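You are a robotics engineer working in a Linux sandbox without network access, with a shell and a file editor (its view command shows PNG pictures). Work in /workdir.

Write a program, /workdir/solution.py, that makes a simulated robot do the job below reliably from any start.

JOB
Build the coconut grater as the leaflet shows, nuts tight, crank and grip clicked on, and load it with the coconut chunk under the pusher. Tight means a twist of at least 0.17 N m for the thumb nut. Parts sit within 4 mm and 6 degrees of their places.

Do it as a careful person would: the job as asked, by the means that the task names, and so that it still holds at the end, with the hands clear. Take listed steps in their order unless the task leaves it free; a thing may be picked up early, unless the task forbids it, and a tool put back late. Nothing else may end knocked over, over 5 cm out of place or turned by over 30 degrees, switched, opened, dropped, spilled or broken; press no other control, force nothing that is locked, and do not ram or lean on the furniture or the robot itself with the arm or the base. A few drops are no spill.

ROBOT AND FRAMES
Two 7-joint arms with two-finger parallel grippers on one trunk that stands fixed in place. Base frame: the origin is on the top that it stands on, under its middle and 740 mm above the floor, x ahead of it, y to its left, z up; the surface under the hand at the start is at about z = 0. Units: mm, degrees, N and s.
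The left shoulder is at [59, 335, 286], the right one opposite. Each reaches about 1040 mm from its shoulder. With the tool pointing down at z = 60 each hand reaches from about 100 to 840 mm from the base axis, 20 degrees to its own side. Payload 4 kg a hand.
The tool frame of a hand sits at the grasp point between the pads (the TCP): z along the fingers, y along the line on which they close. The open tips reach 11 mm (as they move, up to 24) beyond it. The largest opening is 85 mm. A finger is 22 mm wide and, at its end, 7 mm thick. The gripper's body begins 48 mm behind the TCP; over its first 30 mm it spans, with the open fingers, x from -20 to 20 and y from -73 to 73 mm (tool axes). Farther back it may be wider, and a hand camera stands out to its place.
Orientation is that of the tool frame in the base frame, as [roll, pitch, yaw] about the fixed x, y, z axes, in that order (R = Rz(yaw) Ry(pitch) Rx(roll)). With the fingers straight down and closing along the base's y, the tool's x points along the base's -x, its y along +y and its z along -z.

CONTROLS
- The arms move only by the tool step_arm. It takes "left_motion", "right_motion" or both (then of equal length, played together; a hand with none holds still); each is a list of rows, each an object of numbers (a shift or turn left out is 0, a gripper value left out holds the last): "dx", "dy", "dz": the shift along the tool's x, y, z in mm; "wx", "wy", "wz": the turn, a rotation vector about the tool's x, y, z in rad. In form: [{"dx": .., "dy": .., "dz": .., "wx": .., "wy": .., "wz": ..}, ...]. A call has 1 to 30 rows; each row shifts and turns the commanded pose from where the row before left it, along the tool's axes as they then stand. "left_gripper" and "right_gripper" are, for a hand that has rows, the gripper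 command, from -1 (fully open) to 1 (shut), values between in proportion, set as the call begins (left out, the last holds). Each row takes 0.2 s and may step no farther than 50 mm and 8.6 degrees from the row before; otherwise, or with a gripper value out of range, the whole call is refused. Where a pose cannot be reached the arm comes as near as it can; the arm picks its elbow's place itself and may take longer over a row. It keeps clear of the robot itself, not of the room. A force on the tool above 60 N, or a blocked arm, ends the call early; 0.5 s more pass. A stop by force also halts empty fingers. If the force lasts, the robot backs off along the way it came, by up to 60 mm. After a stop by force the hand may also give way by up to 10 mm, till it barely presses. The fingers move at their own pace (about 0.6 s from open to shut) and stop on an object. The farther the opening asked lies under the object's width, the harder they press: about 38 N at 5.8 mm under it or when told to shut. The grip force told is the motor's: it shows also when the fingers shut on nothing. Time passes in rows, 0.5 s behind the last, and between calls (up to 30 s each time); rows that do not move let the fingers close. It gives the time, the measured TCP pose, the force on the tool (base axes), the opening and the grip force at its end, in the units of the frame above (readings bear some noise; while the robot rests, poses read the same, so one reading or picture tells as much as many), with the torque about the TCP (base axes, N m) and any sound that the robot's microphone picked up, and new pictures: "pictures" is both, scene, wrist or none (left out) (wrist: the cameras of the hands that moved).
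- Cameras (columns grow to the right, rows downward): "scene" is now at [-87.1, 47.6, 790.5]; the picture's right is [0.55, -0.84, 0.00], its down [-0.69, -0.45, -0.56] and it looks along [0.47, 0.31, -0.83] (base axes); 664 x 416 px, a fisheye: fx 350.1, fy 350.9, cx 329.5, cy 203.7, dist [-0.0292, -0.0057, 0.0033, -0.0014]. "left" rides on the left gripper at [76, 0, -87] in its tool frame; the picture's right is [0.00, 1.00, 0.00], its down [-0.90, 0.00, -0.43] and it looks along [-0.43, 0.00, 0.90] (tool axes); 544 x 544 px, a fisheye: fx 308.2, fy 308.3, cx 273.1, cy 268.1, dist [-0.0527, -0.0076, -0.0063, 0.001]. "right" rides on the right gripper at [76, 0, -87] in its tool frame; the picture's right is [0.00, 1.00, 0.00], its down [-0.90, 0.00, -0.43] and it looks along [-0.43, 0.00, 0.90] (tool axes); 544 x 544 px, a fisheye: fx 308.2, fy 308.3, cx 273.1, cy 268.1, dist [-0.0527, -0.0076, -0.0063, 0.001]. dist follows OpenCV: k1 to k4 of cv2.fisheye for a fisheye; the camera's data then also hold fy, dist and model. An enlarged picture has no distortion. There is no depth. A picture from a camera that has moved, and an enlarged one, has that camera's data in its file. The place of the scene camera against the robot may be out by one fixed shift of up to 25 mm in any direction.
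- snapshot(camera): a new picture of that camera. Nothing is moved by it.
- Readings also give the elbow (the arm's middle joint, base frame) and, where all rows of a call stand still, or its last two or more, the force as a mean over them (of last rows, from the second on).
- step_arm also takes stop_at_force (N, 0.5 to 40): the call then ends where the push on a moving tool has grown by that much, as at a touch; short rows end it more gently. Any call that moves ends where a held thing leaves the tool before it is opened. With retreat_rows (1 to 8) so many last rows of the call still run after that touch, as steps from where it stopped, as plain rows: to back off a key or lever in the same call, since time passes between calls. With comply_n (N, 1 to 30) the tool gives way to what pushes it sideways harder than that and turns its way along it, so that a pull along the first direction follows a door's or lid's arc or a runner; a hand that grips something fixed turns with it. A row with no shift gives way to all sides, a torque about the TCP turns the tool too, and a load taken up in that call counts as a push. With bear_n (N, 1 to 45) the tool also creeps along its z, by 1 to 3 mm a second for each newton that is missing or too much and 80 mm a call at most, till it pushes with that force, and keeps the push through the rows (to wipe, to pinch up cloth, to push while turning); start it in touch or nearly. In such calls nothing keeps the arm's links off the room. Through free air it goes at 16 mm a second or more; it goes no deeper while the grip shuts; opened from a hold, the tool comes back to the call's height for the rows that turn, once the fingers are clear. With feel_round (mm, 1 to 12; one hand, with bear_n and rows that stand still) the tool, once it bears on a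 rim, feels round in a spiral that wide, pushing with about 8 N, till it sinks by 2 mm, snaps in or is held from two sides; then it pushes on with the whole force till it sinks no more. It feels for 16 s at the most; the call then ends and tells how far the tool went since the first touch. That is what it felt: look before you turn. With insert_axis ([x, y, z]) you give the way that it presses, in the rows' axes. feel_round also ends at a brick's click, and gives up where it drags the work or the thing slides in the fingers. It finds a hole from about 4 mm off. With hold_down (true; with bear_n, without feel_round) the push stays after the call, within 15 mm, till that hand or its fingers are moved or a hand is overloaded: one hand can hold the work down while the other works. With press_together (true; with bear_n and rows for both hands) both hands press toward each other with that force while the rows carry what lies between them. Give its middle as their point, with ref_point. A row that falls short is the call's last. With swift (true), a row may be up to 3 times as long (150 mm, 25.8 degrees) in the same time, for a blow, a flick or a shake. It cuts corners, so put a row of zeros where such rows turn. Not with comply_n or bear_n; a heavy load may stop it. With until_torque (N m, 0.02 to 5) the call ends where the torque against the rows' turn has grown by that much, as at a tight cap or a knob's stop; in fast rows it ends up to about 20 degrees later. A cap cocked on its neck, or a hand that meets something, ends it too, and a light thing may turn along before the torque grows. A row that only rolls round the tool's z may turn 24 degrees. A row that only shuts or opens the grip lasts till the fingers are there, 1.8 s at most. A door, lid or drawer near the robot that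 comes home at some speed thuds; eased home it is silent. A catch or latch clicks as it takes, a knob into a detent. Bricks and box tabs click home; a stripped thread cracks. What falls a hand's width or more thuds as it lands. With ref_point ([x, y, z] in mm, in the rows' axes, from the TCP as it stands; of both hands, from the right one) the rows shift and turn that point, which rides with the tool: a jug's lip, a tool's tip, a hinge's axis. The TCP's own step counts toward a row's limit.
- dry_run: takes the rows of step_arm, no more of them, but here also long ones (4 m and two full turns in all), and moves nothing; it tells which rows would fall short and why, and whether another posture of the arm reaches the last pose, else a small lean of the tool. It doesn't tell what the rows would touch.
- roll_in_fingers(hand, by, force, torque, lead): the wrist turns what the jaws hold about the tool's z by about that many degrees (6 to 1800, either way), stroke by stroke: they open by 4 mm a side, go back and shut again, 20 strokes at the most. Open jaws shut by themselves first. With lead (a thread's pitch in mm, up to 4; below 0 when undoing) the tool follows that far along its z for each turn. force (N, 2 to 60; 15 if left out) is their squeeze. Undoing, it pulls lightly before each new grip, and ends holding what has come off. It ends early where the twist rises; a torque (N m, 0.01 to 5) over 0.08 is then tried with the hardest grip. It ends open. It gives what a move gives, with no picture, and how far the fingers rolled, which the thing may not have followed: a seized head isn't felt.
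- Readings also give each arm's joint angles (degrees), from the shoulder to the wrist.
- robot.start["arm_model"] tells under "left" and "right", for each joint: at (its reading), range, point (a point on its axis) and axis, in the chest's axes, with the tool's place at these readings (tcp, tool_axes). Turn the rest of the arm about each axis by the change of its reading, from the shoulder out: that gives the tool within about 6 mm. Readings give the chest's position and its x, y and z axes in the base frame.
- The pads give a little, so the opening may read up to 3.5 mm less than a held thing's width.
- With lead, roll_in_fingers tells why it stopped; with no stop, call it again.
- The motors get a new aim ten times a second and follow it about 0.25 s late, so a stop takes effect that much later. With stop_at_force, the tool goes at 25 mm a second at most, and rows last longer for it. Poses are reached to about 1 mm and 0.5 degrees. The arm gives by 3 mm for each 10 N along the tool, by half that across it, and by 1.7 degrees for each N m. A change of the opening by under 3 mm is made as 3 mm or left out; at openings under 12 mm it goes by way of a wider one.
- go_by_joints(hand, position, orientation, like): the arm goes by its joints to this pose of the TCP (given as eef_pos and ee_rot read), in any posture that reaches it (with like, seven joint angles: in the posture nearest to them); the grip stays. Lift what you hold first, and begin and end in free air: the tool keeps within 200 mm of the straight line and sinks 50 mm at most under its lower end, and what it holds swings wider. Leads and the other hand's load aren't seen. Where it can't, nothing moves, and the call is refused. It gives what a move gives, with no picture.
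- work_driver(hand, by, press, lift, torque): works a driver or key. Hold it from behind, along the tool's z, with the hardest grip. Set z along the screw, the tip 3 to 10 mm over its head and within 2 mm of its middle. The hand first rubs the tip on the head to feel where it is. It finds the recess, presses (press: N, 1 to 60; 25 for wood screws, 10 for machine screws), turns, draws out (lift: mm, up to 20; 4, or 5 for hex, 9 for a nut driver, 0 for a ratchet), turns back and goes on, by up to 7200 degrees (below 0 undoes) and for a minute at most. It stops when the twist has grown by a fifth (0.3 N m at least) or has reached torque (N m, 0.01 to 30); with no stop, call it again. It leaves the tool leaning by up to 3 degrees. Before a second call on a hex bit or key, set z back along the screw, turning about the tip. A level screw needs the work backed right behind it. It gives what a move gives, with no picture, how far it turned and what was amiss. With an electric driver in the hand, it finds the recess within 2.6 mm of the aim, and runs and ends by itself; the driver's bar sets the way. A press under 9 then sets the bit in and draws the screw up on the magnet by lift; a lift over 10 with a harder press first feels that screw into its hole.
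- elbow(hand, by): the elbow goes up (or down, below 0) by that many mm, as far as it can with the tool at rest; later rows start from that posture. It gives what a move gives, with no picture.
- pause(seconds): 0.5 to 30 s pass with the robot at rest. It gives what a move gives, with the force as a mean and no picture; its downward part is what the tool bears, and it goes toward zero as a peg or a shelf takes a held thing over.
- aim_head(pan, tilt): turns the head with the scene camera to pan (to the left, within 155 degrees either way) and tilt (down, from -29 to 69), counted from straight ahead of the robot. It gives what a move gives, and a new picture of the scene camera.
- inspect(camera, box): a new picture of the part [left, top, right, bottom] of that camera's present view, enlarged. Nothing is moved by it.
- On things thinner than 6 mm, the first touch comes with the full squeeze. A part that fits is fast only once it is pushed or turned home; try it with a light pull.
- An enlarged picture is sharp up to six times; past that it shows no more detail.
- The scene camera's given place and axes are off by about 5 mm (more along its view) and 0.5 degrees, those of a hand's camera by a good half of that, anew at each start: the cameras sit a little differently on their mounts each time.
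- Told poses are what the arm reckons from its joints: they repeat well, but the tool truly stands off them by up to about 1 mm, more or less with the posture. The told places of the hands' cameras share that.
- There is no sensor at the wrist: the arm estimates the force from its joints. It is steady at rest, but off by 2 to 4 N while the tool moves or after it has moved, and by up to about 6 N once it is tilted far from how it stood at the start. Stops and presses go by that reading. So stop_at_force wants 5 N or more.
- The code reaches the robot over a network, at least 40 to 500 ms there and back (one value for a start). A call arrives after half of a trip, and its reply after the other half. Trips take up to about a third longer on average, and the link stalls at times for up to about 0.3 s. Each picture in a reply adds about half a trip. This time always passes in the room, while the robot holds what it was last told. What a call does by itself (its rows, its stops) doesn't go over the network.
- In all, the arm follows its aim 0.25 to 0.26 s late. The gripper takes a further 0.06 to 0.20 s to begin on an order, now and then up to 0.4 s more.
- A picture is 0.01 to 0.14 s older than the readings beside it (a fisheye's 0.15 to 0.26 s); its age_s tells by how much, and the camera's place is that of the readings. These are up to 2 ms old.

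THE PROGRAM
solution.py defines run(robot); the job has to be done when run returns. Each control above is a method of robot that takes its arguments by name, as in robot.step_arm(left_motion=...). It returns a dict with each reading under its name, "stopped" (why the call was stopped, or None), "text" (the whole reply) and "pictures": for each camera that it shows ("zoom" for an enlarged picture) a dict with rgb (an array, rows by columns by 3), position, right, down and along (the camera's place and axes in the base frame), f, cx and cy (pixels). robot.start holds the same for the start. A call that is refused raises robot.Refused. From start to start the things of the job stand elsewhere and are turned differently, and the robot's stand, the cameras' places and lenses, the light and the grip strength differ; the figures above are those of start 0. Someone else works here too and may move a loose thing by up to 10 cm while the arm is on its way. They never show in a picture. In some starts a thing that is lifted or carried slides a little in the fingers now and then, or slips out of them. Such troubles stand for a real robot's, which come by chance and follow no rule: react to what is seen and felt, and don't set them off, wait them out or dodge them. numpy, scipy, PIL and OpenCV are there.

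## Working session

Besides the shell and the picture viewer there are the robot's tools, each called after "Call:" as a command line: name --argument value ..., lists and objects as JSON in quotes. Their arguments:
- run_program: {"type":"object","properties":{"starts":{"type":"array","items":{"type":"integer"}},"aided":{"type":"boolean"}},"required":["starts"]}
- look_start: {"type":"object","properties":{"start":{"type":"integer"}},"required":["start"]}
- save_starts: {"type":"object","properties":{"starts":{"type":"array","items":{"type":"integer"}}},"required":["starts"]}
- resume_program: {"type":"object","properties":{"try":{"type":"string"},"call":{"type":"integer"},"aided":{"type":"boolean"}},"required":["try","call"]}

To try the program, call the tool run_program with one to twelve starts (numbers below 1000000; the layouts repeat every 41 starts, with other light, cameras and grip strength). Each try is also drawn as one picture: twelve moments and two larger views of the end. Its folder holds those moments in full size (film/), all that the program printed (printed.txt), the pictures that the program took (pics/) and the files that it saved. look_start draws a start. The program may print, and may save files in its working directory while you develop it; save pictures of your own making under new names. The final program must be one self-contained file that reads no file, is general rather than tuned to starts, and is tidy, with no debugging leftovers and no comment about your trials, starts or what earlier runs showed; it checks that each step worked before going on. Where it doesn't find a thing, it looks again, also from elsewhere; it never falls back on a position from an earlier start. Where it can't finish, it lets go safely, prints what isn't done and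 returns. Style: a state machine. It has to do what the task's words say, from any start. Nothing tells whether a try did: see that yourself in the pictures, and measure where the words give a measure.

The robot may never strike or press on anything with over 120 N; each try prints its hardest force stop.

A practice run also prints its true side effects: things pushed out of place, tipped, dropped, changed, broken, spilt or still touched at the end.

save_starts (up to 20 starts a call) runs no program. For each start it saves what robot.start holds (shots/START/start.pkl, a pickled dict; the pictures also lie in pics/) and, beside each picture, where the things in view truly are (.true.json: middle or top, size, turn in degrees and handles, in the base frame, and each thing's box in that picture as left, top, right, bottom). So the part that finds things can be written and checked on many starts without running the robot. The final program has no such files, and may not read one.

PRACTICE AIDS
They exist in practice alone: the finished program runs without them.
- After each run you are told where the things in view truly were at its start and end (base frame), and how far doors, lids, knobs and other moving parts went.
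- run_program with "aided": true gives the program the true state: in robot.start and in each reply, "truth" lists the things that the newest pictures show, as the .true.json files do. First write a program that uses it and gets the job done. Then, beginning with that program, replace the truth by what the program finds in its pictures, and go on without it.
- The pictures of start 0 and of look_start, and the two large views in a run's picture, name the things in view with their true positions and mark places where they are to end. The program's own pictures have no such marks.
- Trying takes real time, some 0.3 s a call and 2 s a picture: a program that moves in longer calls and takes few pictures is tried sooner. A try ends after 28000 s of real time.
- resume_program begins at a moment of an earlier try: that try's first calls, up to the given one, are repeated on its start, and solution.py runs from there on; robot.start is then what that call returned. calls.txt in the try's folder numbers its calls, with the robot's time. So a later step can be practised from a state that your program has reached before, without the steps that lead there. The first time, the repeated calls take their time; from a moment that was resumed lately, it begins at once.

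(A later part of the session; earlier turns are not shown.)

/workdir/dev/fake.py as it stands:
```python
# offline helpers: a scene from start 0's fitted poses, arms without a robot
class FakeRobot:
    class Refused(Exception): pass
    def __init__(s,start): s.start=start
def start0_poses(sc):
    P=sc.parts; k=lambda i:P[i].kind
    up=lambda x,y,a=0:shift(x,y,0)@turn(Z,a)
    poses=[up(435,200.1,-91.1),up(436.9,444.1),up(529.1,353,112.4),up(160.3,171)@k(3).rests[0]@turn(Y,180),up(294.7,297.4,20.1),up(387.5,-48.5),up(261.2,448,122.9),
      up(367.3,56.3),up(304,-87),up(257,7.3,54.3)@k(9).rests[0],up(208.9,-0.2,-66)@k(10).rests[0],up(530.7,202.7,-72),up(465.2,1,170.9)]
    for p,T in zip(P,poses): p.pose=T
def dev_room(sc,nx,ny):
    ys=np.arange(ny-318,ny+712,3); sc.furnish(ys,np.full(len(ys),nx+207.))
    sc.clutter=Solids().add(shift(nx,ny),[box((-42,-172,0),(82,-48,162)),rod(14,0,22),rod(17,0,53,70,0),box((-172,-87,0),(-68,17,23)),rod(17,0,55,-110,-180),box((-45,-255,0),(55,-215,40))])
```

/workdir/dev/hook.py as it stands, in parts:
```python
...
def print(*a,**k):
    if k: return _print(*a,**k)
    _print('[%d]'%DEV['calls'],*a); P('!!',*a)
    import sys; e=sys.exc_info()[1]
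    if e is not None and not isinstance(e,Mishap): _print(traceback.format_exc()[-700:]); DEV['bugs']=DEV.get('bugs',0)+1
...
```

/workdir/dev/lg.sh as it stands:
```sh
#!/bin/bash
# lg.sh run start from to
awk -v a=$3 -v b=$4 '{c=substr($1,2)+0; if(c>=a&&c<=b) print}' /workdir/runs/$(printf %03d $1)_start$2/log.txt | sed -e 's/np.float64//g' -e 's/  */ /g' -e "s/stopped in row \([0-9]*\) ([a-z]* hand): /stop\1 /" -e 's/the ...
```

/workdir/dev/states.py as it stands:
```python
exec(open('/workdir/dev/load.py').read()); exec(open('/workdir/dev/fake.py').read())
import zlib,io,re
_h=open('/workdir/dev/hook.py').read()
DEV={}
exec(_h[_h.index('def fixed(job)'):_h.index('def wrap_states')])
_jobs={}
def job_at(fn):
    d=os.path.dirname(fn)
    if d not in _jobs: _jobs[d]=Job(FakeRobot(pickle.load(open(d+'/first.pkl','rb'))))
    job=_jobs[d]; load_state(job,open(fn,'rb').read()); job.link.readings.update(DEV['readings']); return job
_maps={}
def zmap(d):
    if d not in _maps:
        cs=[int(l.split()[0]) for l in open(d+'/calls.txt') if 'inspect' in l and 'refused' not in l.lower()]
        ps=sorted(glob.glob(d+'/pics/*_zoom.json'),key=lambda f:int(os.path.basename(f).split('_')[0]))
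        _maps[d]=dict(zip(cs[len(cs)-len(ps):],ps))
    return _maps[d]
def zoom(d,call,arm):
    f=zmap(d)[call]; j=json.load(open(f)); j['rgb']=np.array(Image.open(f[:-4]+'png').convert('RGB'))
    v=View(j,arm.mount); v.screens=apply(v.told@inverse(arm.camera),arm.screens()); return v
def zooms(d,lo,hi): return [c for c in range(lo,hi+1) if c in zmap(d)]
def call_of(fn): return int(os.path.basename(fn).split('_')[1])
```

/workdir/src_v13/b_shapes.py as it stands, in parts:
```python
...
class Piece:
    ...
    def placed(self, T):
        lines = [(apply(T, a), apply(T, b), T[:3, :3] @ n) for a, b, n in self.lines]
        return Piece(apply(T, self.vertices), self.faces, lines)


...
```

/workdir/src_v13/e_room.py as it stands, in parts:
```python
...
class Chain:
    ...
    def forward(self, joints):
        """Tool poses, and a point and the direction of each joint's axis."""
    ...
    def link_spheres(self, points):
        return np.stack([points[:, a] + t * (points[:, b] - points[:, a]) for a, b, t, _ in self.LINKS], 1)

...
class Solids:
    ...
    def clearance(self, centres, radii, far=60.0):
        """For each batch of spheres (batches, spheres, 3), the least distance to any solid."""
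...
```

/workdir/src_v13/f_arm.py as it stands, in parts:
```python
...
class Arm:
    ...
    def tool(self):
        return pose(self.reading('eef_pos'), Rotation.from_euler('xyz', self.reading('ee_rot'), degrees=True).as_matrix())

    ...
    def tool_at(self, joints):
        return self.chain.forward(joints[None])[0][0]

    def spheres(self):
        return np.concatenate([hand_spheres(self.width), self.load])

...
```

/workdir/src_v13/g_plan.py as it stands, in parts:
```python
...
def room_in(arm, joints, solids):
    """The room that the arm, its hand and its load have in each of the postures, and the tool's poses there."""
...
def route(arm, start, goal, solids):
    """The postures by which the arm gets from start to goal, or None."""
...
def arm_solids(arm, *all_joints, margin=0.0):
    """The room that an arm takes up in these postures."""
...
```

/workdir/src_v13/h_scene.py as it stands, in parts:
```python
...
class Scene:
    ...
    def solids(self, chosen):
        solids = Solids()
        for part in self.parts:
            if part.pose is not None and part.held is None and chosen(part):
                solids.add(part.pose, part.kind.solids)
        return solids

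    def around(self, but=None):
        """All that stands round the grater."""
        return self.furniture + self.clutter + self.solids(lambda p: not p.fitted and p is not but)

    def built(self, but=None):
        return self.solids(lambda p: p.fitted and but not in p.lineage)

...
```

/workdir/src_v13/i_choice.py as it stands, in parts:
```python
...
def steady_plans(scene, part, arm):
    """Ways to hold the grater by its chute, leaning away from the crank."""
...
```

```bash
cd /workdir; cat src/i_choice.py | sed -n 1,330p
```

```text
# ----------------------------------------------------------------------------
# Choosing which hand takes a part how, and whether it is set down on the way.
# ----------------------------------------------------------------------------

LOOK = shift(0, 0, -105)
HOVER = shift(-20, 0, -65)
LEAD_IN = 9.0
STROKE = 30.0
NUDGE = 60.0
SHUT = Grasp(np.eye(4), 0.0, 0.0, 0.0)
PAD_CORNERS = Shape(pads(24)).corners
CHUTE_GRASPS = grasps((0, 0, 62), -Z, Y, 41.5, 14, (-30, -45, -15), spare=20, best_tilt=-30)
CRANK_PIN_GRASPS = grasps((0, 0, 16.5), -Y, X, 7.5, 8.5, (15, 30, 45), spare=20, best_tilt=30, side_cost=1.5)

CRAMPED = 12.0
SET_DOWN_PRICE = 6.0
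FAILURE_PRICE = 4.0
NUDGE_PRICE = 6.0
TUMBLE_PRICE = 60.0


@dataclass
class Plan:
    """A hand, its grasp, which of the part's like sides it is used on, the tool's path and the postures at its ends.

    spot: the pose in which the part is to be set down. helper: the plan for the other hand to steady the grater.
    """
    arm: Arm
    grasp: Grasp
    turned: np.ndarray
    path: np.ndarray
    first: np.ndarray
    last: np.ndarray
    price: float
    spot: np.ndarray = None
    helper: 'Plan' = None


class Ways:
    """Paths of the tool, each for one of the grasps, one of the part's like sides and one of its places."""

    def __init__(self, grasps, paths, grasp=0, turned=np.eye(4), place=0, prices=None):
        self.grasps, self.paths, self.prices = grasps, paths, prices
        self.grasp, self.place = np.broadcast_to(grasp, len(paths)), np.broadcast_to(place, len(paths))
        self.turned = np.broadcast_to(turned, (len(paths), 4, 4))

    def priced(self, part, carrying, around, built, spare=(0, -6)):
        """Prices the paths by the room that they leave the hand, and its load between the keys carrying.

        spare: the least room that the hand and the load must keep from the things around.
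        """
        self.prices = np.full(len(self.paths), np.inf)
        for k in np.unique(self.grasp):
            grasp, live = self.grasps[k], np.flatnonzero(self.grasp == k)
            hand, load = hand_spheres(grasp.opening), cover(part.kind.solids, inverse(grasp.tool))
            live = live[above_table(self.paths[live], np.concatenate([hand, hand_spheres(grasp.width)])) > 0.3]
            self.prices[live] = grasp.cost / 2
            for spheres, keys, solids, least, wanted in ((hand, slice(None), around, spare[0], 20),
                                                         (hand, slice(None), built, 0, 5),
                                                         (load, carrying, around, spare[1], 10)):
                live = live[np.isfinite(self.prices[live])]
                if len(live):
                    room = room_for(self.paths[live, keys], spheres, solids)
                    self.prices[live] += 2 * crowding(room - least, wanted - least)
        return self


class Options:
    """The postures in which an arm can follow ways."""

    def __init__(self, arm, ways, solids, helper=None):
        found = postures(arm, ways.paths, ways.prices, solids, 5000)
        self.arm, self.ways, self.helper = arm, ways, helper
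        self.path, self.first, self.last, self.price = found.path, found.first, found.last, found.price
        self.place, self.grasp = ways.place[self.path], ways.grasp[self.path]

    def cheapest(self, places=1):
        """The least price for each place and grasp."""
        table = np.full((places, len(self.ways.grasps)), np.inf)
        np.minimum.at(table, (self.place, self.grasp), self.price)
        return table

    def plans(self, onward=0.0, spots=None):
        """The best few plans from where the arm is, at most two for a path."""
        totals = self.price + onward + effort(self.arm.joints[None], self.first)[0]
        chosen = []
        for k in np.argsort(totals)[:200]:
            if np.isfinite(totals[k]) and len(chosen) < 8 and (self.path[chosen] == self.path[k]).sum() < 2:
                chosen.append(k)
        return [Plan(self.arm, self.ways.grasps[self.grasp[k]], self.ways.turned[self.path[k]], self.ways.paths[self.path[k]],
                     self.first[k], self.last[k], totals[k], None if spots is None else spots[self.place[k]], self.helper)
                for k in chosen]


def lifted(tool):
    return moved(tool, max(70, 210 - tool[2, 3]) * Z)


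def exits(scene, part):
    """Shifts that free a part which is stuck on the way to its seat, or lies under the grater; none if it may go straight up."""
    if part.host is None or not part.host.fitted:
        return []
    off = part.pose[:3, 3] - part.target[:3, 3]
    if np.linalg.norm(np.cross(off, part.inward)) < 6 and np.linalg.norm(off) < part.travel + 3:
        return [-part.inward * (part.travel + LEAD_IN)]
    shifts = np.array([200 * Z] + [90 * level(way) + rise * Z for rise in (65, 25) for way in range(0, 360, 45)])
    paths = np.array([(moved(part.pose, 10 * s / s[2] * min(s[2] / 50, 1)), moved(part.pose, s)) for s in shifts])
    room = np.minimum(room_for(paths, cover(part.kind.solids, np.eye(4)), scene.built(part) + scene.around(part)), 4)
    ranks = np.argsort(-room, kind='stable')[:5]
    return [] if room[0] > room.max() - 1 else list(shifts[ranks[room[ranks] > room.max() - 2]])


def table_ways(scene, part, grasps, places=None):
    """Paths that take the part from where it lies, or from other places; backward, they put it there."""
    turns, shifts = np.array(part.kind.symmetries), exits(scene, part) if places is None else []
    turned = turns[:, None] @ np.array([g.settling if places is None else np.eye(4) for g in grasps])
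    tools = (part.pose[None] if places is None else places)[:, None, None] @ turned @ np.array([g.tool for g in grasps])
    upright = (tools[..., 2, 2] < -0.25) & (np.abs(tools[..., 2, 1]) < 0.45)
    place, side, grasp, way = np.nonzero(upright[..., None].repeat(len(shifts) or 1, -1))
    paths = [(T @ LOOK, T, moved(T, shifts[k]) if shifts else lifted(T)) for T, k in zip(tools[place, side, grasp], way)]
    ways = Ways(grasps, np.reshape(paths, (-1, 3, 4, 4)), grasp, turned[side, grasp], place)
    around, load = scene.around(part), cover(part.kind.solids, part.pose)
    overlap = min(around.clearance(load[None, :, :3], load[:, 3])[0], 0) if places is None else 0
    return ways.priced(part, slice(1, 3), around, scene.built(part), (0, overlap - 6))


def tumble_ways(scene, part, grasp, cell):
    """Paths that let the part go just over the table, so far tilted that it falls on another side; and its poses there."""
    tools = np.array([pose(cell) @ turn(Z, yaw) @ turn(level(way), tilt) @ turn(Y, 180)
                      for yaw in range(0, 360, 45) for way in range(0, 360, 45) for tilt in (40, 52, 64)])
    lowest = (part.corners(inverse(grasp.tool)) @ tools[:, 2, :3].T).min(0)
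    tools[:, 2, 3] += np.maximum(3 - lowest, 4 - above_table(tools[:, None], hand_spheres(grasp.opening)))
    spots = tools @ inverse(grasp.tool)
    ways = Ways([grasp], np.array([(lifted(T), T, T @ LOOK) for T in tools]), place=np.arange(len(tools)))
    ways.priced(part, slice(0, 2), scene.around(part), scene.built(part))
    ways.prices += (tools[:, 2, 3] + lowest) / 3 + 25 * spots[:, 2, :3] @ part.pose[2, :3]
    return ways, spots


def nudge_ways(scene, part):
    """Paths on which the shut fingers come down beside the part and push it toward where there is more room."""
    hand, solids, corners = hand_spheres(0), scene.around(part) + scene.built(part), part.corners()
    load, (bottom, top) = cover(part.kind.solids, part.pose), np.percentile(corners[:, 2], (0, 100))
    tools = np.array([turn(level(way), tilt) @ turn(Z, roll) @ turn(Y, 180) @ shift(0, 0, 4 - tip_reach(0))
                      for way, tilt in [(0, 0)] + [(way, tilt) for way in range(0, 360, 30) for tilt in (22, 42, 60)]
                      for roll in range(0, 360, 30)])
    lowest = max(bottom, 0) + 1.5 - above_table(tools[:, None], hand)

    def merit(spot):
        room = solids.clearance((spot + np.array([0, 60, 150])[:, None] * Z)[None], np.zeros(3), 120)[0]
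        return room - 0.25 * np.linalg.norm(spot[:2] - (340, 0)) - 1.5 * max(170 - spot[0], 0)

    paths, prices = [], []
    for way in map(level, range(0, 360, 30)):
        gain = merit(part.middle + NUDGE * way) - merit(part.middle)
        here, along = room_for(np.array([(np.eye(4), pose(reach * way)) for reach in (0, NUDGE)]), load, solids)
        for z in np.arange(top - 12, bottom - 18, -30) if gain > -5 and along > min(here, 0) - 3 else ():
            start = part.middle + way * (((corners[corners[:, 2] > z - 20] - part.middle) @ way).min() - 14)
            for T in (moved(T, (*start[:2], max(z, least))) for T, least in zip(tools, lowest) if least < top - 5):
                paths.append((T @ LOOK, T, moved(T, (NUDGE + 8) * way), moved(T, NUDGE * way) @ LOOK))
                prices.append((NUDGE - gain) / 8 + max(z, 0) / 15)
    paths, prices, body = np.reshape(paths, (-1, 4, 4, 4)), np.array(prices), scene.solids(lambda p: p is part)
    for keys, things, wanted in (([1, 1], solids, 12), ([0, 1], body, 4), ([0, 1, 2, 3], solids, 12)):
        live = np.isfinite(prices)
        if live.any():
            prices[live] += crowding(room_for(paths[live][:, keys], hand, things), wanted)
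    return Ways([SHUT], paths, prices=prices)


def fit_path(part, home):
    """The tool's poses for a fitting: hovering, about to enter, letting go, drawn back."""
    before = moved(home, -part.inward * (part.travel + LEAD_IN))
    if part.fastening == 'drops':
        mouth = apply(part.host.pose, part.host.kind.shape.high * Z)[2]
        home = moved(home, max(mouth + 3 - apply(home, PAD_CORNERS)[:, 2].min(), 0) * Z)
    hover = before @ HOVER
    return moved(hover, -part.inward * max((hover - before)[:3, 3] @ part.inward, 0)), before, home, home @ LOOK


def fit_ways(scene, part, grasps, beside):
    turns = np.array(part.turns or part.kind.symmetries)
    homes = part.target @ turns[:, None] @ np.array([g.tool for g in grasps])
    side, grasp = np.nonzero((homes[..., 2, 2] < 0.1) & [g.fitting for g in grasps])
    paths = np.reshape([fit_path(part, home) for home in homes[side, grasp]], (-1, 4, 4, 4))
    ways = Ways(grasps, paths, grasp, turns[side])
    ways.priced(part, slice(0, 3), scene.around(part) + beside, scene.built(part), (4, 4))
    if part.fastening == 'screws':
        ways.paths = np.concatenate([paths, paths[:, 2:3] @ turn(Z, STROKE), paths[:, 2:3] @ turn(Z, -STROKE)], 1)
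    return ways


def steady_plans(scene, part, arm):
    """Ways to hold the grater by its chute, leaning away from the crank."""
    hood = scene.hood
    paths = np.array([(hood.ideal @ g.tool @ LOOK, hood.ideal @ g.tool) for g in CHUTE_GRASPS])
    ways = Ways(CHUTE_GRASPS, paths, np.arange(len(paths)))
    ways.priced(hood, slice(0, 2), scene.around(part), Solids())
    return Options(arm, ways, scene.around(part) + scene.built(part)).plans()


def handle_arc(grip):
    """How far the crank's handle is from where it hangs, at steps on its way there."""
    crank = grip.host
    places = [(crank.pose @ turn(Z, -angle) @ grip.seat)[:3, 3] for angle in np.linspace(0, crank.swung, 7)]
    return np.array(places) - places[-1]


def swing_ways(scene, beside):
    """Paths that take the crank by its handle and lead it round, the hand not turning, till it hangs."""
    grip, crank = scene.grip, scene.grip.host
    grasps = [g for g in grip.kind.grasps if g.fitting] if grip.fitted else CRANK_PIN_GRASPS
    turns = np.array(grip.kind.symmetries)
    tools = grip.ideal @ turns[:, None] @ np.array([g.tool for g in grasps])
    side, grasp = np.nonzero(tools[..., 2, 2] < 0.1)
    arcs = [[moved(T, offset) for offset in handle_arc(grip)] for T in tools[side, grasp]]
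    paths = np.array([(arc[0] @ LOOK, *arc[::2], arc[-1] @ LOOK) for arc in arcs])
    ways = Ways(grasps, paths, grasp, turns[side])
    built = scene.built(crank).add(crank.pose, crank.kind.solids[:1])
    return ways.priced(grip, slice(1, 5), scene.around() + beside, built, (4, 0))


def free_places(scene, part):
    """Poses in which the part could lie on free patches of the table."""
    cells = GRID[::6, ::6][(scene.area & (GRID[..., 0] > 60))[::6, ::6]]
    solids = scene.around(part) + scene.workspace() + Solids(balls=[np.append(scene.due.middle, 90)] * (part is not scene.due))
    room = solids.clearance(cells[:, None] + np.array([10, 60, 150])[:, None] * Z, np.zeros(3), 200) - part.kind.shape.radius
    merit = np.where(room > 10, np.minimum(room, 85) - 0.06 * np.linalg.norm(cells - (340, 0, 0), axis=1), -np.inf)
    places = []
    for _ in range(3):
        if np.isfinite(merit.max()):
            cell = cells[merit.argmax()]
            merit[np.linalg.norm(cells - cell, axis=1) < 160] = -np.inf
            for rest in part.kind.rests:
                period = 360 / len(part.kind.symmetries) if abs(rest[2, 2]) > 0.99 else 360
                places += [pose(cell) @ turn(Z, yaw) @ rest for yaw in np.arange(0, period, 45)]
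    return np.reshape(places, (-1, 4, 4))


class Planner:
    """Finds the ways to handle one part."""

    def __init__(self, scene, part, arms):
        self.scene, self.part, self.arms = scene, part, arms
        self.due = part is scene.due
        self.later = scene.ahead(part)

    def other(self, arm):
        return self.arms[arm is self.arms[0]]

    def options(self, arm, ways):
        other = self.other(arm)
        return Options(arm, ways, self.scene.around(self.part) + self.scene.built(self.part) + arm_solids(other, other.rest))

    def at_grater(self, scene, arm, make_ways, steadied):
        """The options for work on the grater, on ways made to pass the other hand, which steadies it if that is asked."""
        part, other = scene.parts[self.scene.parts.index(self.part)], self.other(arm)
        helpers = steady_plans(scene, part, other)[::2] if steadied else [None]
        tried = []
        for helper in helpers or [None]:
            beside = arm_solids(other, other.rest, *((helper.first, helper.last) if helper else ()))
            ways = make_ways(beside)
            ways.prices += helper.price / 2 if helper else 0.0 if helpers else np.inf
            tried.append(Options(arm, ways, scene.around(part) + scene.built(part) + beside, helper))
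            if tried[-1].cheapest().min() < CRAMPED / 2:
                break
        return min(tried, key=lambda options: options.cheapest().min())

    def fittings(self, arm, grasps):
        """The options for fitting the part when it is due."""
        part = self.later.parts[self.scene.parts.index(self.part)]
        return self.at_grater(self.later, arm, partial(fit_ways, self.later, part, grasps), part.fastening == 'clicks')

    def swing_plans(self):
        """Ways to lead the crank round, the best first."""
        plans = [plan for arm in self.arms for plan in self.at_grater(self.scene, arm, partial(swing_ways, self.scene), True).plans()]
        return sorted(plans, key=lambda plan: plan.price + plan.arm.resting)

    def penalties(self, arm, grasps):
        """For each grasp, a price for the times that it has failed with this arm."""
        return np.array([FAILURE_PRICE * sum(side == arm.side and g is grasp for side, g in self.part.failures) for grasp in grasps])

    def stops(self):
        """Poses to set the part down in, the price of going on from each, and the prices of each arm and grasp there."""
        grasps, places = self.part.kind.grasps, free_places(self.scene, self.part)
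        ways = table_ways(self.scene, self.part, grasps, places)
        there = np.array([self.options(arm, ways).cheapest(len(places)) for arm in self.arms])
        fitting = np.array([self.fittings(arm, grasps).cheapest() + self.penalties(arm, grasps) for arm in self.arms])
        fitting = fitting if self.due else np.minimum(fitting, 40)
        onward = SET_DOWN_PRICE + (there + fitting).min((0, 2))
        again = (there + onward[:, None]).min(1, keepdims=True, initial=np.inf)
        return places, SET_DOWN_PRICE + (there + np.minimum(fitting, again)).min((0, 2)), there

    def fetchings(self, grasps):
        """For each arm, the options for taking the part from where it lies."""
        ways = table_ways(self.scene, self.part, grasps)
        return [self.options(arm, ways) for arm in self.arms]

    def fetch_price(self):
        return min(options.cheapest().min() for options in self.fetchings(self.part.kind.grasps))

    def fetch_plans(self):
        """Ways to fetch the part from which the job can go on, the best first."""
        kind = self.part.kind
        fetchings, plans = self.fetchings(kind.grasps), []
        for fetch in fetchings:
            fetch.price += self.penalties(fetch.arm, kind.grasps)[fetch.grasp] + (0.0 if self.other(fetch.arm).resting else 0.7)
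            if self.part is self.scene.base:
                plans += fetch.plans()
            elif self.due and len(fetch.path):
                fitting, onward = self.fittings(fetch.arm, kind.grasps), np.full(len(fetch.path), np.inf)
                for k in np.intersect1d(fetch.grasp, fitting.grasp):
                    a, b = fetch.grasp == k, fitting.grasp == k
                    onward[a] = (effort(fetch.last[a], fitting.first[b]) + fitting.price[b]).min(1)
                plans += fetch.plans(onward)
        cramped = all(plan.price > CRAMPED for plan in plans)
        if cramped and not self.part.fitted and any(len(fetch.path) for fetch in fetchings):
            _, onward, there = self.stops()
            for fetch, prices in zip(fetchings, there):
                plans += fetch.plans((prices + onward[:, None]).min(0, initial=np.inf)[fetch.grasp])
                if self.due and self.part.upset and np.isfinite(onward).any():
                    plans += fetch.plans(TUMBLE_PRICE - 20 * fetch.ways.paths[fetch.path, 1, 2, 2])
        return sorted(plans, key=lambda plan: plan.price)

    def rescue_plans(self):
        """Ways to get a cornered part into the open, by a rough grasp or a nudge, if it could be fitted from there."""
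        if self.part.moves > 8 or not np.isfinite(self.stops()[1]).any():
            return []
        grasps, nudges = self.part.kind.rough_grasps, nudge_ways(self.scene, self.part)
        plans = [plan for fetch in self.fetchings(grasps) for plan in fetch.plans(self.penalties(fetch.arm, grasps)[fetch.grasp])]
        plans += [plan for arm in self.arms for plan in self.options(arm, nudges).plans(NUDGE_PRICE + self.penalties(arm, [SHUT]))]
```

```bash
cd /workdir; export OMP_NUM_THREADS=1; cat > dev/t70.py <<'EOF'
exec(open('/workdir/dev/states.py').read())
np.set_printoptions(precision=0,suppress=True,linewidth=200)
for fn in sys.argv[1:]:
    job=job_at(fn)
    print(fn)
    for arm in job.arms:
        other=job.body.other(arm); solids=job.scene.around()+job.scene.built()+arm_solids(other,other.joints)
        print(arm.side,'resting',arm.resting,np.degrees(arm.joints),arm.tool[:3,3],'rest',np.degrees(arm.rest),arm.tool_at(arm.rest)[:3,3],'room here %.0f rest %.0f'%tuple(room_in(arm,np.array([arm.joints,arm.rest]),solids)[0]), 'shunned',len(arm.shunned))
        ch=arm.chain
        tools,points,_=ch.forward(arm.rest[None]); L=ch.link_spheres(points)
        print('  link room',[round(float(solids.clearance(L[:,k:k+1],ch.radii[k:k+1])[0])) for k in range(L.shape[1])], ch.radii, L[0,:,1])
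        sp=arm.spheres(); c=placed(sp,tools); print('  hand room',solids.clearance(c,sp[:,3]))
        if not arm.resting:
            t=time.time(); w=route(arm,arm.joints,arm.rest,solids); print('   park',None if w is None else len(w),'%.1fs'%(time.time()-t))
EOF
python3 dev/t70.py runs/052_start52/state_0177_CHOOSE.pkl runs/052_start68/state_0127_CHOOSE.pkl; dev/lg.sh 52 68 126 200 150 | grep -v locate | head -50
```

```text
runs/052_start52/state_0177_CHOOSE.pkl
left resting True [  0. -15.  -0.  68.   0.  92.   0.] [380. 329. 628.] rest [ -0. -15.   0.  68.   0.  92.   0.] [379. 329. 628.] room here 60 rest 60 shunned 0
  link room [60, 60, 60, 60, 60, 60, 60, 60, 60] [58. 58. 66. 57. 57. 57. 62. 52. 52.] [335. 335. 335. 334. 332. 330. 329. 329. 329.]
  hand room [60.]
right resting False [ 58.  56. -20.  48.  17.  79. -73.] [336. 255. 157.] rest [  0. -15.  -0.  68.  -0.  92.  -0.] [ 380. -328.  628.] room here 25 rest -19 shunned 0
  link room [-11, -11, -19, -9, -7, -5, -9, 1, 1] [58. 58. 66. 57. 57. 57. 62. 52. 52.] [-335. -335. -335. -334. -332. -330. -329. -329. -329.]
  hand room [-17.]
   park None 0.2s
runs/052_start68/state_0127_CHOOSE.pkl
left resting False [ 15.   9.   3. 116.  -1.  55. -14.] [374. 260. 214.] rest [ -0. -15.   0.  68.   0.  92.   0.] [380. 329. 628.] room here 60 rest 60 shunned 0
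  link room [60, 60, 60, 60, 60, 60, 60, 60, 60] [58. 58. 66. 57. 57. 57. 62. 52. 52.] [336. 336. 336. 334. 332. 331. 329. 329. 329.]
  hand room [60.]
   park 1 0.0s
right resting True [  0. -15.   0.  68.   0.  92.   0.] [ 380. -329.  628.] rest [  0. -15.  -0.  68.  -0.  92.  -0.] [ 380. -328.  628.] room here -18 rest -17 shunned 0
  link room [-8, -8, -16, -6, -4, -2, -6, 4, 4] [58. 58. 66. 57. 57. 57. 62. 52. 52.] [-335. -335. -335. -334. -332. -330. -329. -329. -329.]
  hand room [-17.]
[126 310s] VERIFY post 
[127 310s] CHOOSE 
[127 310s] APPROACH lock pin 
[128 314s] go left dq 24 off 4.0 [12. -3. 5. 92. 0. 74. -7.] [442.2, 287.6, 417.1] []
[129 316s] !! approach: there is no way to the lock pin
[129 316s] RECOVER lock pin 
[130 326s] CHOOSE 
[130 326s] APPROACH lock pin 
[133 340s] NUDGE lock pin 
[136 346s] step left 10 {'t_force': 8} [29.9, 121.4, 24.9] F [-0.8, -3.9, -0.2] w 0.0 27.7 
[137 350s] step left 17 {'t_force': 12} [97.6, 121.5, 25.5] F [-2.3, -2.8, 0.1] w 0.0 28.7 
[138 355s] step left 21 {'t_force': 25} [152.7, 87.3, 102.8] F [-2.2, -2.5, -1.6] w 0.0 27.7 
[138 355s] CHOOSE 
[138 355s] SEARCH 
[142 362s] blob [ 63. 145.] 143 pin 1.01 err[ 1.2 -3.1 -0.2] y-107.0 t0 #66
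[143 362s] blob [156. 262.] 26 pin 0.39 err[ 86.6 113.6 26.7] y-107.0 t0 #67
[143 362s] propped pin 0.39>1.15 tilt 165 err[ 96.9 119.8 27.5] y-107.0 t0 #68
[143 362s] CHOOSE 
[143 362s] STUDY 
[145 367s] merit 0.30
[148 372s] merit 0.07
[148 372s] !! study: what was taken for the lock pin is something else
[148 372s] RECOVER lock pin 
[149 373s] CHOOSE 
[149 373s] SEARCH 
[149 373s] CHOOSE 
[149 373s] SEARCH 
[152 377s] blob [211. 291.] 910 cradle 1.16 err[ 1.3 -0.2 -0.1] y120.0 t0 #72
[152 377s] CHOOSE 
[152 377s] STUDY 
[154 385s] merit 1.20
[154 385s] merit 0.93
[154 385s] preference 217
[154 385s] CHOOSE 
[154 385s] APPROACH lock pin 
[155 390s] go left dq 49 off 6.0 [19. 3. 5. 86. 4. 87. 50.] [408.4, 265.1, 402.5] []
[156 393s] !! approach: there is no way to the lock pin
[156 393s] RECOVER lock pin 
[157 398s] CHOOSE 
[157 398s] APPROACH lock pin 
[160 417s] go left dq 44 off 5.7 [112. -18. 23. 126. 68. 83. 132.] [359.9, 147.8, 430.3] []
[161 420s] go left dq 33 off 7.0 [134. -1. -2. 122. 39. 106. 99.] [137.9, 144.8, 390.3] []
[163 423s] go left dq 24 off 4.2 [158. 47. -7. 109. 18. 84. 62.] [-85.0, 198.9, 130.9] []
[164 424s] NUDGE lock pin 
[167 430s] step left 9 {'t_force': 8} [6.7, 142.5, 21.7] F [-1.0, 1.5, 4.6] w 0.0 28.4 
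[168 434s] step left 17 {'t_force': 12} [74.4, 142.5, 20.5] F [-1.0, 1.7, 2.8] w 0.0 28.5 
[169 439s] step left 23 {'t_force': 25} [-23.0, 142.6, 74.2] F [1.2, 1.9, 2.6] w 0.0 27.9 
[169 439s] CHOOSE 
[169 439s] SEARCH 
[171 442s] go left dq 24 off 5.9 [138. 20. -9. 122. 32. 91. 80.] [46.1, 125.4, 268.4] []
```

```bash
cd /workdir; dev/lg.sh 52 57 185 215 170 | head -50; grep -n "def furnish" -A22 src/h_scene.py
```

```text
[186 408s] CARRY grater drum 
[187 408s] locate drum 0.44 d[-0.3 -0.6 -0.1] r[-0.3 0.2 -0. ] err[-0.4 0.3 19.4] y-177.0 t1 #82
[187 408s] locate drum 0.48 d[ 2. -2.3 2.9] r[-2.9 -2.7 -0. ] err[-0.5 0.6 22.4] y-177.0 t1 #83
[190 418s] ALIGN grater drum right 0.6 [-0.51, 0.7, -0.5]
[191 418s] locate drum 0.45 d[1.4 1. 1.1] r[ 0.5 -0.1 -0.5] err[ 0.6 -18.9 0.5] y5.0 t90 #84
[191 418s] locate drum 0.45 d[ 2.3 -1.3 1.8] r[ 1.5 0. -1.5] err[ 0.7 -21.2 0.5] y5.0 t90 #85
[192 418s] locate base 0.71 d[1.9 0.8 0.1] r[-0. 0. -0.] err[ 0.9 1.1 -0.3] y-90.0 t0 #86
[193 418s] locate group 0.89 d[-0. 0.1 0.1] r[-0.3 -0.2 0.3] #87
[193 418s] locate cradle 0.93 d[-0.4 0.3 0.3] r[ 0.2 0.2 -0.2] err[ 0.6 1.5 -0.2] y-90.0 t0 #88
[193 418s] locate cradle 0.92 d[-0. 0. 0.] r[ 0. 0. -0.] err[ 0.6 1.5 -0.2] y-90.0 t0 #89
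[193 418s] INSERT grater drum 
[194 422s] lag [-0.2 0.4 0. ] -0.4 0.2 deg
[195 425s] lag [-0.3 -0.3 -0. ] -4.1 0.6 deg
[195 425s] step right 16 {'t_force': 8} [417.9, 136.0, 156.5] F [1.1, -1.4, 5.2] w 11.5 38.6 
[196 426s] lag [ 0. -0.2 -0. ] -4.8 0.7 deg
[196 426s] RELEASE grater drum 
[200 432s] VERIFY grater drum 
[201 432s] locate group 0.72 d[-0.2 0. 0.2] r[-0.3 -0.1 0.6] #90
[201 432s] locate group 0.72 d[-0.3 0.1 0.5] r[ 0.1 0.2 -0.2] #91
[201 432s] locate drum 0.41 d[1.1 1.8 1. ] r[-1.1 -0. 0.2] err[ 3. -17.1 1.3] y-1.0 t90 #92
[204 437s] locate group 0.56 d[-0.1 0.1 0.1] r[-0.4 -0.2 0.5] #93
[204 437s] locate group 0.61 d[0.1 0.1 0.3] r[ 0. -0.2 -0.1] #94
[204 437s] locate drum 0.44 d[ 0. -2.2 0.4] r[ 0.3 0. -0.5] err[ 1.5 -20.8 -0.5] y-1.0 t90 #95
[207 444s] locate group 0.58 d[-0.7 0.1 0.2] r[-0.3 -0.6 -0.1] #96
[207 444s] locate group 0.68 d[-0.7 0.2 0.4] r[0.1 0.8 0.6] #97
[207 444s] locate drum 0.42 d[0.8 1.8 1.7] r[-1. -0. -0.3] err[ 0.8 -17. 1.9] y-1.0 t90 #98
[211 458s] locate group 0.60 d[-0.2 0.3 0.1] r[-0.6 -0.4 -0.2] #99
[211 458s] locate group 0.72 d[0.3 0.4 0.5] r[ 0.3 -0.3 0.1] #100
[211 458s] locate drum 0.45 d[0.2 0. 0.4] r[ 0.6 0. -0.3] err[ 1.3 -17.9 -0.7] y-1.0 t90 #101
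[211 458s] !! verify: the grater drum is not on its seat
[211 458s] RECOVER grater drum 
[212 460s] CHOOSE 
[212 460s] SEARCH 
146:    def furnish(self, ys, fronts):
147-        """Sets up the walls beside the table, the leaflets that lean at its back, the stand, and a bar to winding round it."""
148-        left, right = ys[-1] + 8, ys[0] + 5
149-        self.furniture = Solids().add(np.eye(4), [
150-            box((-900, left, -100), (1100, left + 200, 1600)), box((-900, right - 200, -100), (1100, right, 1600)),
151-            box((fronts.max() + 190, -900, -100), (1200, 900, 1600)), box((-900, -30, 0), (0, 30, 900))]) + STAND
152-        for span in np.array_split(np.arange(len(ys)), min(len(ys), 6)):
153-            self.furniture.add(shift(fronts[span].min() + 3) @ turn(Y, 26.6),
154-                               [box((0, ys[span[0]] - 15, -20), (120, ys[span[-1]] + 15, 300))])
155-        x, y = GRID[..., 0], GRID[..., 1]
156-        self.area = (y > right + 20) & (y < left - 16) & (x < np.interp(y, ys, fronts) - 8) & (x > -20)
157-        depths = 30 + (np.median(fronts) - 30) * np.array([0.25, 0.75])
158-        self.lookouts = [np.array([x, y, 20]) for k, y in enumerate(np.linspace(left - 155, right + 150, 4))
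159-                         for x in np.roll(depths, k)]
160-
161-    def sort_clutter(self, focus=None):
162-        """Takes the parts that lie where they were surveyed off the map of heights; the rest of it is clutter.
163-
164-        The clutter round a focus is boxed in tightly.
165-        """
166-        cells = GRID[::3, ::3]
167-        probes = cells.reshape(-1, 1, 3) + np.array([8, 30, 55])[:, None] * Z
168-        near = self.solids(lambda part: part.known and part.trace is None).clearance(probes, np.zeros(3)) < 22
```

```bash
cd /workdir; grep -n "STEADY\|!!" runs/052_start66/log.txt | head -12; ls runs/052_start66/state_* | tail -12; cat src/e_room.py | sed -n 60,152p
```

```text
345:[552 1279s] STEADY crank 
346:[552 1279s] !! steady: the crank leaves the other hand no way to the chute
350:[554 1282s] STEADY crank 
351:[554 1282s] !! steady: the crank leaves the other hand no way to the chute
355:[556 1284s] STEADY crank 
356:[556 1284s] !! steady: the crank leaves the other hand no way to the chute
360:[558 1286s] STEADY crank 
361:[558 1286s] !! steady: the crank leaves the other hand no way to the chute
365:[560 1288s] STEADY crank 
366:[560 1288s] !! steady: the crank leaves the other hand no way to the chute
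370:[562 1291s] STEADY crank 
371:[562 1291s] !! steady: the crank leaves the other hand no way to the chute
runs/052_start66/state_0578_CARRY.pkl
runs/052_start66/state_0578_RECOVER.pkl
runs/052_start66/state_0578_STEADY.pkl
runs/052_start66/state_0580_CARRY.pkl
runs/052_start66/state_0580_RECOVER.pkl
runs/052_start66/state_0580_STEADY.pkl
runs/052_start66/state_0582_CARRY.pkl
runs/052_start66/state_0582_RECOVER.pkl
runs/052_start66/state_0582_STEADY.pkl
runs/052_start66/state_0584_DONE.pkl
runs/052_start66/state_0584_RECOVER.pkl
runs/052_start66/state_0584_STEADY.pkl
            tools, points, axes = self.forward(joints)
            twist = Rotation.from_matrix(targets[:, :3, :3] @ tools[:, :3, :3].transpose(0, 2, 1)).as_rotvec()
            miss = np.concatenate([(targets[:, :3, 3] - tools[:, :3, 3]) / 300, twist], 1)
            if np.abs(miss).max() < 0.002:
                break
            columns = np.concatenate([np.cross(axes, tools[:, None, :3, 3] - points) / 300, axes], 2)
            step = columns @ np.linalg.solve(columns.transpose(0, 2, 1) @ columns + 2e-3 * np.eye(6), miss[..., None])
            joints = joints + np.clip(step[..., 0], -0.4, 0.4)
        return joints, np.abs(miss).max(1) < 0.01, self.link_spheres(points)

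    def link_spheres(self, points):
        return np.stack([points[:, a] + t * (points[:, b] - points[:, a]) for a, b, t, _ in self.LINKS], 1)

    def margin(self, joints):
        """Degrees left before the nearest joint limit."""
        return np.degrees(np.minimum(joints - self.limits[:, 0], self.limits[:, 1] - joints).min(-1))

    def strain(self, joints):
        """A price for postures near limits or with the wrist straight, and for a swivelled arm."""
        room = np.degrees(np.minimum(joints - self.limits[:, 0], self.limits[:, 1] - joints))
        angles = np.degrees(np.abs(joints))
        return ((np.maximum((30, 20, 30, 15, 30, 18, 30) - room, 0) / 8) ** 2).sum(-1) \
            + (np.maximum(25 - angles[..., 5], 0) / 10) ** 2 \
            + (np.maximum(-np.degrees(joints[..., 1]) * self.signs[1] - 20, 0) / 8) ** 2 \
            + (angles[..., 2] / 70) ** 2 + (angles[..., 4] / 100) ** 2 + (angles[..., 0] / 120) ** 2


class Solids:
    """Boxes, rods and balls, for the distance of spheres from them."""

    def __init__(self, entries=(), balls=()):
        self.entries, self.balls = list(entries), list(balls)

    def add(self, T, solids):
        self.entries += [(T @ shift(*middle), half, radius) for middle, half, radius in solids]
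        return self

    def __add__(self, other):
        return Solids(self.entries + other.entries, self.balls + other.balls)

    def hulls(self):
        """The corners of a convex body round each solid."""
        signs = np.array([(a, b, c) for a in (-1, 1) for b in (-1, 1) for c in (-1, 1)])
        prism = np.array([level(angle) + c * Z for angle in range(0, 360, 30) for c in (-1, 1)])
        return [apply(T, half * (prism if radius else signs)) for T, half, radius in self.entries] \
            + [ball[:3] + ball[3] * prism for ball in self.balls]

    def clearance(self, centres, radii, far=60.0):
        """For each batch of spheres (batches, spheres, 3), the least distance to any solid."""
        least = np.full(len(centres), float(far))
        if not len(centres):
            return least
        centres = centres.astype(np.float32)
        low, high = centres.min(1) - radii.max() - far, centres.max(1) + radii.max() + far
        for T, half, radius in self.entries:
            extent = np.abs(T[:3, :3]) @ half
            near = np.flatnonzero(((high > T[:3, 3] - extent) & (low < T[:3, 3] + extent)).all(1))
            if not len(near):
                continue
            local = np.abs((centres[near] - T[:3, 3].astype(np.float32)) @ T[:3, :3].astype(np.float32))
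            if radius:
                across = np.hypot(local[..., 0], local[..., 1]) - radius
            else:
                a, b = local[..., 0] - half[0], local[..., 1] - half[1]
                across = np.hypot(np.maximum(a, 0), np.maximum(b, 0)) + np.minimum(np.maximum(a, b), 0)
            along = local[..., 2] - half[2]
            distance = np.hypot(np.maximum(across, 0), np.maximum(along, 0)) + np.minimum(np.maximum(across, along), 0)
            least[near] = np.minimum(least[near], (distance - radii).min(1))
        for ball in self.balls:
            near = np.flatnonzero(((high > ball[:3] - ball[3]) & (low < ball[:3] + ball[3])).all(1))
            distance = np.linalg.norm(centres[near] - ball[:3].astype(np.float32), axis=2) - ball[3]
            least[near] = np.minimum(least[near], (distance - radii).min(1))
        return least


def cover(solids, T):
    """Spheres that roughly cover a part's solids, in the frame in which the part has pose T."""
    balls = []
    for middle, half, round_radius in solids:
        radius = max(half.min(), 6.0)
        spans = [np.linspace(-r, r, math.ceil(r / radius) + 1) if r > 0.5 else [0] for r in half - radius]
        points = np.stack(np.meshgrid(*spans), -1).reshape(-1, 3).astype(float)
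        if round_radius > radius:
            points[:, :2] /= np.maximum(np.linalg.norm(points[:, :2], axis=1, keepdims=True) / (round_radius - radius), 1)
        balls += [(*p, 1.15 * radius) for p in apply(T, points + middle)]
    return np.array(balls)


def crowding(clearance, wanted):
    """A price that rises as the clearance falls short of the one wanted, without bound at a touch."""
    return np.where(clearance > 0, 3 * np.maximum(1 - clearance / wanted, 0) ** 2, np.inf)
```

```bash
cd /workdir; export OMP_NUM_THREADS=1; dev/lg.sh 52 57 172 187 170 | head -30; dev/lg.sh 52 68 170 330 130 | grep -v "locate\|step\| go \|lag" | head -60; tail -5 runs/052_start68/log.txt
```

```text
[173 382s] VERIFY drum cradle 
[174 382s] locate group 0.89 d[-0.2 -0. 0.1] r[-0.2 -0.2 0.1] #78
[174 382s] locate cradle 0.91 d[-0.5 -0.1 0.4] r[-0.1 0.3 -0. ] err[-1.5 0.1 -0.2] y-90.0 t0 #79
[174 382s] CHOOSE 
[174 382s] APPROACH grater drum 
[178 397s] GRASP grater drum right 2.2 [-0.5, 0.5, -0.71]
[180 398s] locate drum 0.89 d[0.4 1. 0.4] r[0. 0. 0.] err[-0.8 0.9 0.8] y173.0 t0 #80
[182 400s] locate drum 0.89 d[ 0.5 -0.3 0.3] r[0. 0. 0.] err[-0.3 0.6 1.1] y173.0 t0 #81
[183 403s] step right 9 {'t_force': 10} [448.1, 57.0, 94.2] F [2.1, -0.5, 1.7] w 31.9 0.1 
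[184 405s] step right 3 {'gripper': 1.0} [448.2, 57.0, 94.1] F [2.2, -0.3, 1.4] w 12.0 38.9 
[184 405s] LIFT grater drum 
[186 408s] CARRY grater drum 
[187 408s] locate drum 0.44 d[-0.3 -0.6 -0.1] r[-0.3 0.2 -0. ] err[-0.4 0.3 19.4] y-177.0 t1 #82
[187 408s] locate drum 0.48 d[ 2. -2.3 2.9] r[-2.9 -2.7 -0. ] err[-0.5 0.6 22.4] y-177.0 t1 #83
[177 452s] blob [109. 156.] 157 pin 0.90 err[ 1.6 -1.9 -0.2] y-115.0 t0 #75
[177 452s] CHOOSE 
[177 452s] STUDY 
[180 456s] merit 1.13
[180 456s] merit 0.57
[180 456s] CHOOSE 
[180 456s] APPROACH lock pin 
[182 464s] !! approach: there is no way to the lock pin
[182 464s] RECOVER lock pin 
[183 472s] CHOOSE 
[183 472s] APPROACH lock pin 
[185 485s] NUDGE lock pin 
[190 500s] CHOOSE 
[190 500s] SEARCH 
[194 508s] blob [118. 175.] 157 pin 1.22 err[ 2.6 -0.8 -0.1] y-80.0 t0 #78
[194 508s] CHOOSE 
[194 508s] APPROACH lock pin 
[202 537s] GRASP lock pin left 29.9 [0.7, 0.13, -0.7]
[208 546s] LIFT lock pin 
[210 550s] CARRY lock pin 
[217 564s] SET_DOWN lock pin left 32.3 [-0.7, 0.0, -0.71]
[225 576s] CHOOSE 
[225 576s] APPROACH lock pin 
[229 586s] GRASP lock pin left 27.8 [-0.5, -0.01, -0.87]
[235 594s] LIFT lock pin 
[237 599s] CARRY lock pin 
[239 601s] SET_DOWN lock pin left 35.2 [-0.5, -0.0, -0.87]
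[247 612s] CHOOSE 
[247 612s] APPROACH lock pin 
[251 624s] GRASP lock pin left 35.5 [-0.5, 0.0, -0.87]
[257 632s] LIFT lock pin 
[259 636s] CARRY lock pin 
[261 638s] SET_DOWN lock pin left 43.2 [-0.51, 0.0, -0.86]
[269 650s] CHOOSE 
[269 650s] APPROACH lock pin 
[273 664s] GRASP lock pin left 43.5 [-0.5, 0.01, -0.87]
[279 672s] LIFT lock pin 
[281 676s] CARRY lock pin 
[283 679s] SET_DOWN lock pin left 51.2 [-0.51, 0.0, -0.86]
[291 690s] CHOOSE 
[291 690s] APPROACH lock pin 
[295 704s] GRASP lock pin left 51.5 [-0.5, 0.01, -0.87]
[301 712s] LIFT lock pin 
[303 716s] CARRY lock pin 
[305 718s] SET_DOWN lock pin left 59.2 [-0.51, 0.01, -0.86]
[313 730s] CHOOSE 
[313 730s] APPROACH lock pin 
[317 744s] GRASP lock pin left 59.5 [-0.5, 0.0, -0.87]
[323 752s] LIFT lock pin 
[325 756s] CARRY lock pin 
[327 759s] SET_DOWN lock pin left 67.2 [-0.5, 0.0, -0.87]
[357 810s]   locate pin 0.82 d[ 1.4  0.5 -0.1] r[0.  0.  0.2] err[ 0.4  0.4 -0.3] y91.0 t0 #127
[357 810s] FINISH lock pin 
[359 815s] !! Not done: lock pin, drum cradle, grater drum, feed hood, thumb nut, thumb nut, crank, crank grip, coconut chunk, pusher
[359 815s] end; cpu 287 s
[360 815s] audit bowl[2,0,0] y-107 t0 post[0,0,0] y0 t0 pin ? cradle ? drum ? hood ? nut ? nut ? crank ? grip ? chunk ? pusher ?
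```

```bash
cd /workdir; export OMP_NUM_THREADS=1; cat > dev/t71.py <<'EOF'
exec(open('/workdir/dev/states.py').read())
np.set_printoptions(precision=0,suppress=True,linewidth=200)
job=job_at(sys.argv[1])
plan=job.plan.helper; arm=plan.arm; other=job.body.other(arm)
print('main',other.side,np.degrees(other.joints),other.tool[:3,3]); print('helper',arm.side,np.degrees(arm.joints),np.degrees(plan.first),arm.tool_at(plan.first)[:3,3], plan.price)
solids=job.scene.around()+job.scene.built()+arm_solids(other,other.joints)
print(room_in(arm,np.array([arm.joints,plan.first]),solids)[0], room_in(arm,np.array([arm.joints,plan.first]),job.scene.around()+job.scene.built())[0])
print(route(arm,arm.joints,plan.first,solids))
for p in steady_plans(job.scene,job.part,arm):
    t=time.time(); w=route(arm,arm.joints,p.first,solids)
    print(np.degrees(p.first),round(p.price,1),room_in(arm,np.array([p.first,p.last]),solids)[0],None if w is None else len(w),'%.1f'%(time.time()-t))
EOF
python3 dev/t71.py runs/052_start66/state_0552_STEADY.pkl; sed -n 335,350p runs/052_start66/log.txt | cut -c1-170; sed -n 330,416p src/i_choice.py
```

```text
main left [-25.  34.  -1.  85. -14.  91. -88.] [422. 409. 222.]
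helper right [ -1. -15.  -1.  68.   0.  92.  -0.] [ 38.  49. -20.  39. -12.  80.  66.] [443. 251. 313.] 1.1088961243214153
[-19.  50.] [-19.  50.]
None
[ 38.  49. -20.  39. -12.  80.  66.] 1.1 [50. 20.] None 0.5
[ 44.  48.  -0.  40. -28.  82.  72.] 1.1 [50. 20.] None 0.5
[  44.   48.   -0.   40.  -28.   82. -108.] 1.2 [50. 20.] None 0.6
[  38.   49.  -20.   39.  -12.   80. -114.] 1.2 [50. 20.] 2 0.5
[ 28.  46. -20.  58. -31.  67.  84.] 1.3 [50. 20.] 2 0.5
[ 28.  46. -20.  58. -31.  67. -96.] 1.4 [50. 20.] None 0.6
[ 36.  45.  -0.  58. -47.  72. -89.] 1.4 [50. 20.] None 0.4
[ 36.  45.  -0.  58. -47.  72.  91.] 1.4 [50. 20.] None 0.5
[539 1253s] CHOOSE  
[539 1253s] APPROACH crank 
[540 1257s] GRASP crank left 2.2 [-0.25, 0.09, -0.96]
[542 1258s]   locate crank 0.93 d[0.7 0.5 0.3] r[0.  0.  0.3] err[-1.2 -0.  -0.7] y59.0 t88 #148
[544 1261s]   locate crank 0.90 d[ 0.8 -0.3  0.3] r[0.  0.  0.2] err[-0.4 -0.2 -0.5] y59.0 t88 #149
[545 1264s]   step left 9 {'t_force': 10} [232.8, 93.1, 27.6] F [2.9, 1.0, 0.2] w 37.1 0.0 
[546 1266s]   step left 3 {'gripper': 1.0} [232.9, 93.2, 27.8] F [2.9, 0.9, 0.5] w 24.1 33.9 
[546 1266s] LIFT crank 
[548 1271s] CARRY crank 
[549 1271s]   locate crank 0.92 d[-0.4  0.3 -0.2] r[ 0.4 -0.6 -0.2] err[-0.4  0.3  0.4] y59.0 t88 #150
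[552 1279s] STEADY crank 
[552 1279s] !! steady: the crank leaves the other hand no way to the chute
[552 1279s] RECOVER crank 
[552 1279s] CARRY crank 
[553 1279s]   locate crank 0.89 d[0.2 0.1 0.1] r[-0.1 -0.  -0.3] err[0.2 0.2 0.3] y-159.0 t90 #151
[554 1282s] STEADY crank 
        plans += [plan for arm in self.arms for plan in self.options(arm, nudges).plans(NUDGE_PRICE + self.penalties(arm, [SHUT]))]
        return sorted(plans, key=lambda plan: plan.price)

    def carry_plans(self, arm, grasp):
        """Ways to fit or set down the part that the arm holds, the best first."""
        plans = self.fittings(arm, [grasp]).plans() if self.due and grasp.fitting else []
        if not plans or plans[0].price > CRAMPED / 2 + SET_DOWN_PRICE:
            places, onward, _ = self.stops()
            for fall in (0, 7, 15):
                ways = table_ways(self.scene, self.part, [grasp], shift(0, 0, fall) @ places)
                ways.paths = ways.paths[:, ::-1]
                putting = self.options(arm, ways)
                plans += putting.plans(np.minimum(onward, 2 * TUMBLE_PRICE)[putting.place], places)
                if plans:
                    break
            if len(places) and self.part.upset and all(plan.price > TUMBLE_PRICE for plan in plans):
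                ways, spots = tumble_ways(self.scene, self.part, grasp, places[0, :3, 3] * (1, 1, 0))
                plans += self.options(arm, ways).plans(TUMBLE_PRICE, spots)
        return sorted(plans, key=lambda plan: plan.price)


def building_price(scene, arms, base):
    """The price of the hardest sideways fitting with the base at that pose, were no loose part in the way."""
    scene = scene.ahead(scene.base)
    scene.move(scene.base, base)
    for part in scene.parts[1:]:
        part.pose = None
    worst = 0.0
    for part in scene.parts[:0:-1]:
        if abs((part.host.ideal[:3, :3] @ part.way)[2]) < 0.5 and np.isfinite(worst):
            planner = Planner(scene, part, arms)
            worst = max(worst, min(planner.fittings(arm, part.kind.grasps).cheapest().min() for arm in arms))
    return worst


def better_base(scene, arms):
    """A pose close by for the base, if the grater can hardly be built where it stands."""
    base = scene.base
    best, least = None, building_price(scene, arms, base.pose) - SET_DOWN_PRICE
    if least < CRAMPED - SET_DOWN_PRICE:
        return None
    poses = np.array([moved(base.pose @ turn(Z, yaw), reach * level(way)) for yaw in (0, 12, -12, 24, -24)
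                      for reach, way in [(0, 0)] + [(r, w) for r in (20, 40) for w in range(0, 360, 45)]])
    fixed = scene.furniture + scene.clutter
    sides = np.array([(40, -140, 40, 0), (200, 0, 80, 0), (230, 0, 200, 0)])
    room = sum(fixed.clearance(placed(point[None], poses), np.zeros(1), 90) for point in sides)
    paths = np.stack([np.tile(base.pose, (len(poses), 1, 1)), poses], 1)
    plate = cover(base.kind.solids[:1], np.eye(4))
    room -= np.where(room_for(paths, plate, fixed) > 2, 0, np.inf) + 25 * (room_for(paths, plate, scene.around()) < 2)
    for T in poses[np.argsort(-room)[:8]]:
        price = building_price(scene, arms, T)
        if price < least:
            best, least = T, price
    return best


def in_the_way(scene, goal):
    """The loose parts that the base would run into on its way to that pose."""
    path, plate = np.array([[scene.base.pose, goal]]), cover(scene.base.kind.solids[:1], np.eye(4))
    return [part for part in scene.parts if not part.fitted and room_for(path, plate, scene.solids(lambda p: p is part))[0] < 2]


def cornered(scene, part, arms):
    """Tells whether the grater, as it grows, will shut in a part that is still easy to take."""
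    later = scene.ahead(part)
    then = Planner(later, later.parts[scene.parts.index(part)], arms).fetch_price()
    part.checked = then < CRAMPED or part.moves >= 2
    return not part.checked and Planner(scene, part, arms).fetch_price() + SET_DOWN_PRICE < then


def neighbours(scene, part):
    """The loose parts that stand near a part or its seat, the nearest first."""
    def distance(other):
        return min(np.linalg.norm((other.middle - point)[:2]) for point in (part.middle, part.target[:3, 3] - 60 * part.inward))

    return sorted((p for p in scene.parts if not p.fitted and p is not part and p.moves < 3 and distance(p) < 200), key=distance)


def blockers(scene, part, arms):
    """The neighbours whose removal alone makes way for a part."""
    for other in neighbours(scene, part):
        trial = scene.ahead(part)
        trial.parts[scene.parts.index(other)].pose = None
        if Planner(trial, trial.due, arms).fetch_plans():
            yield other
```

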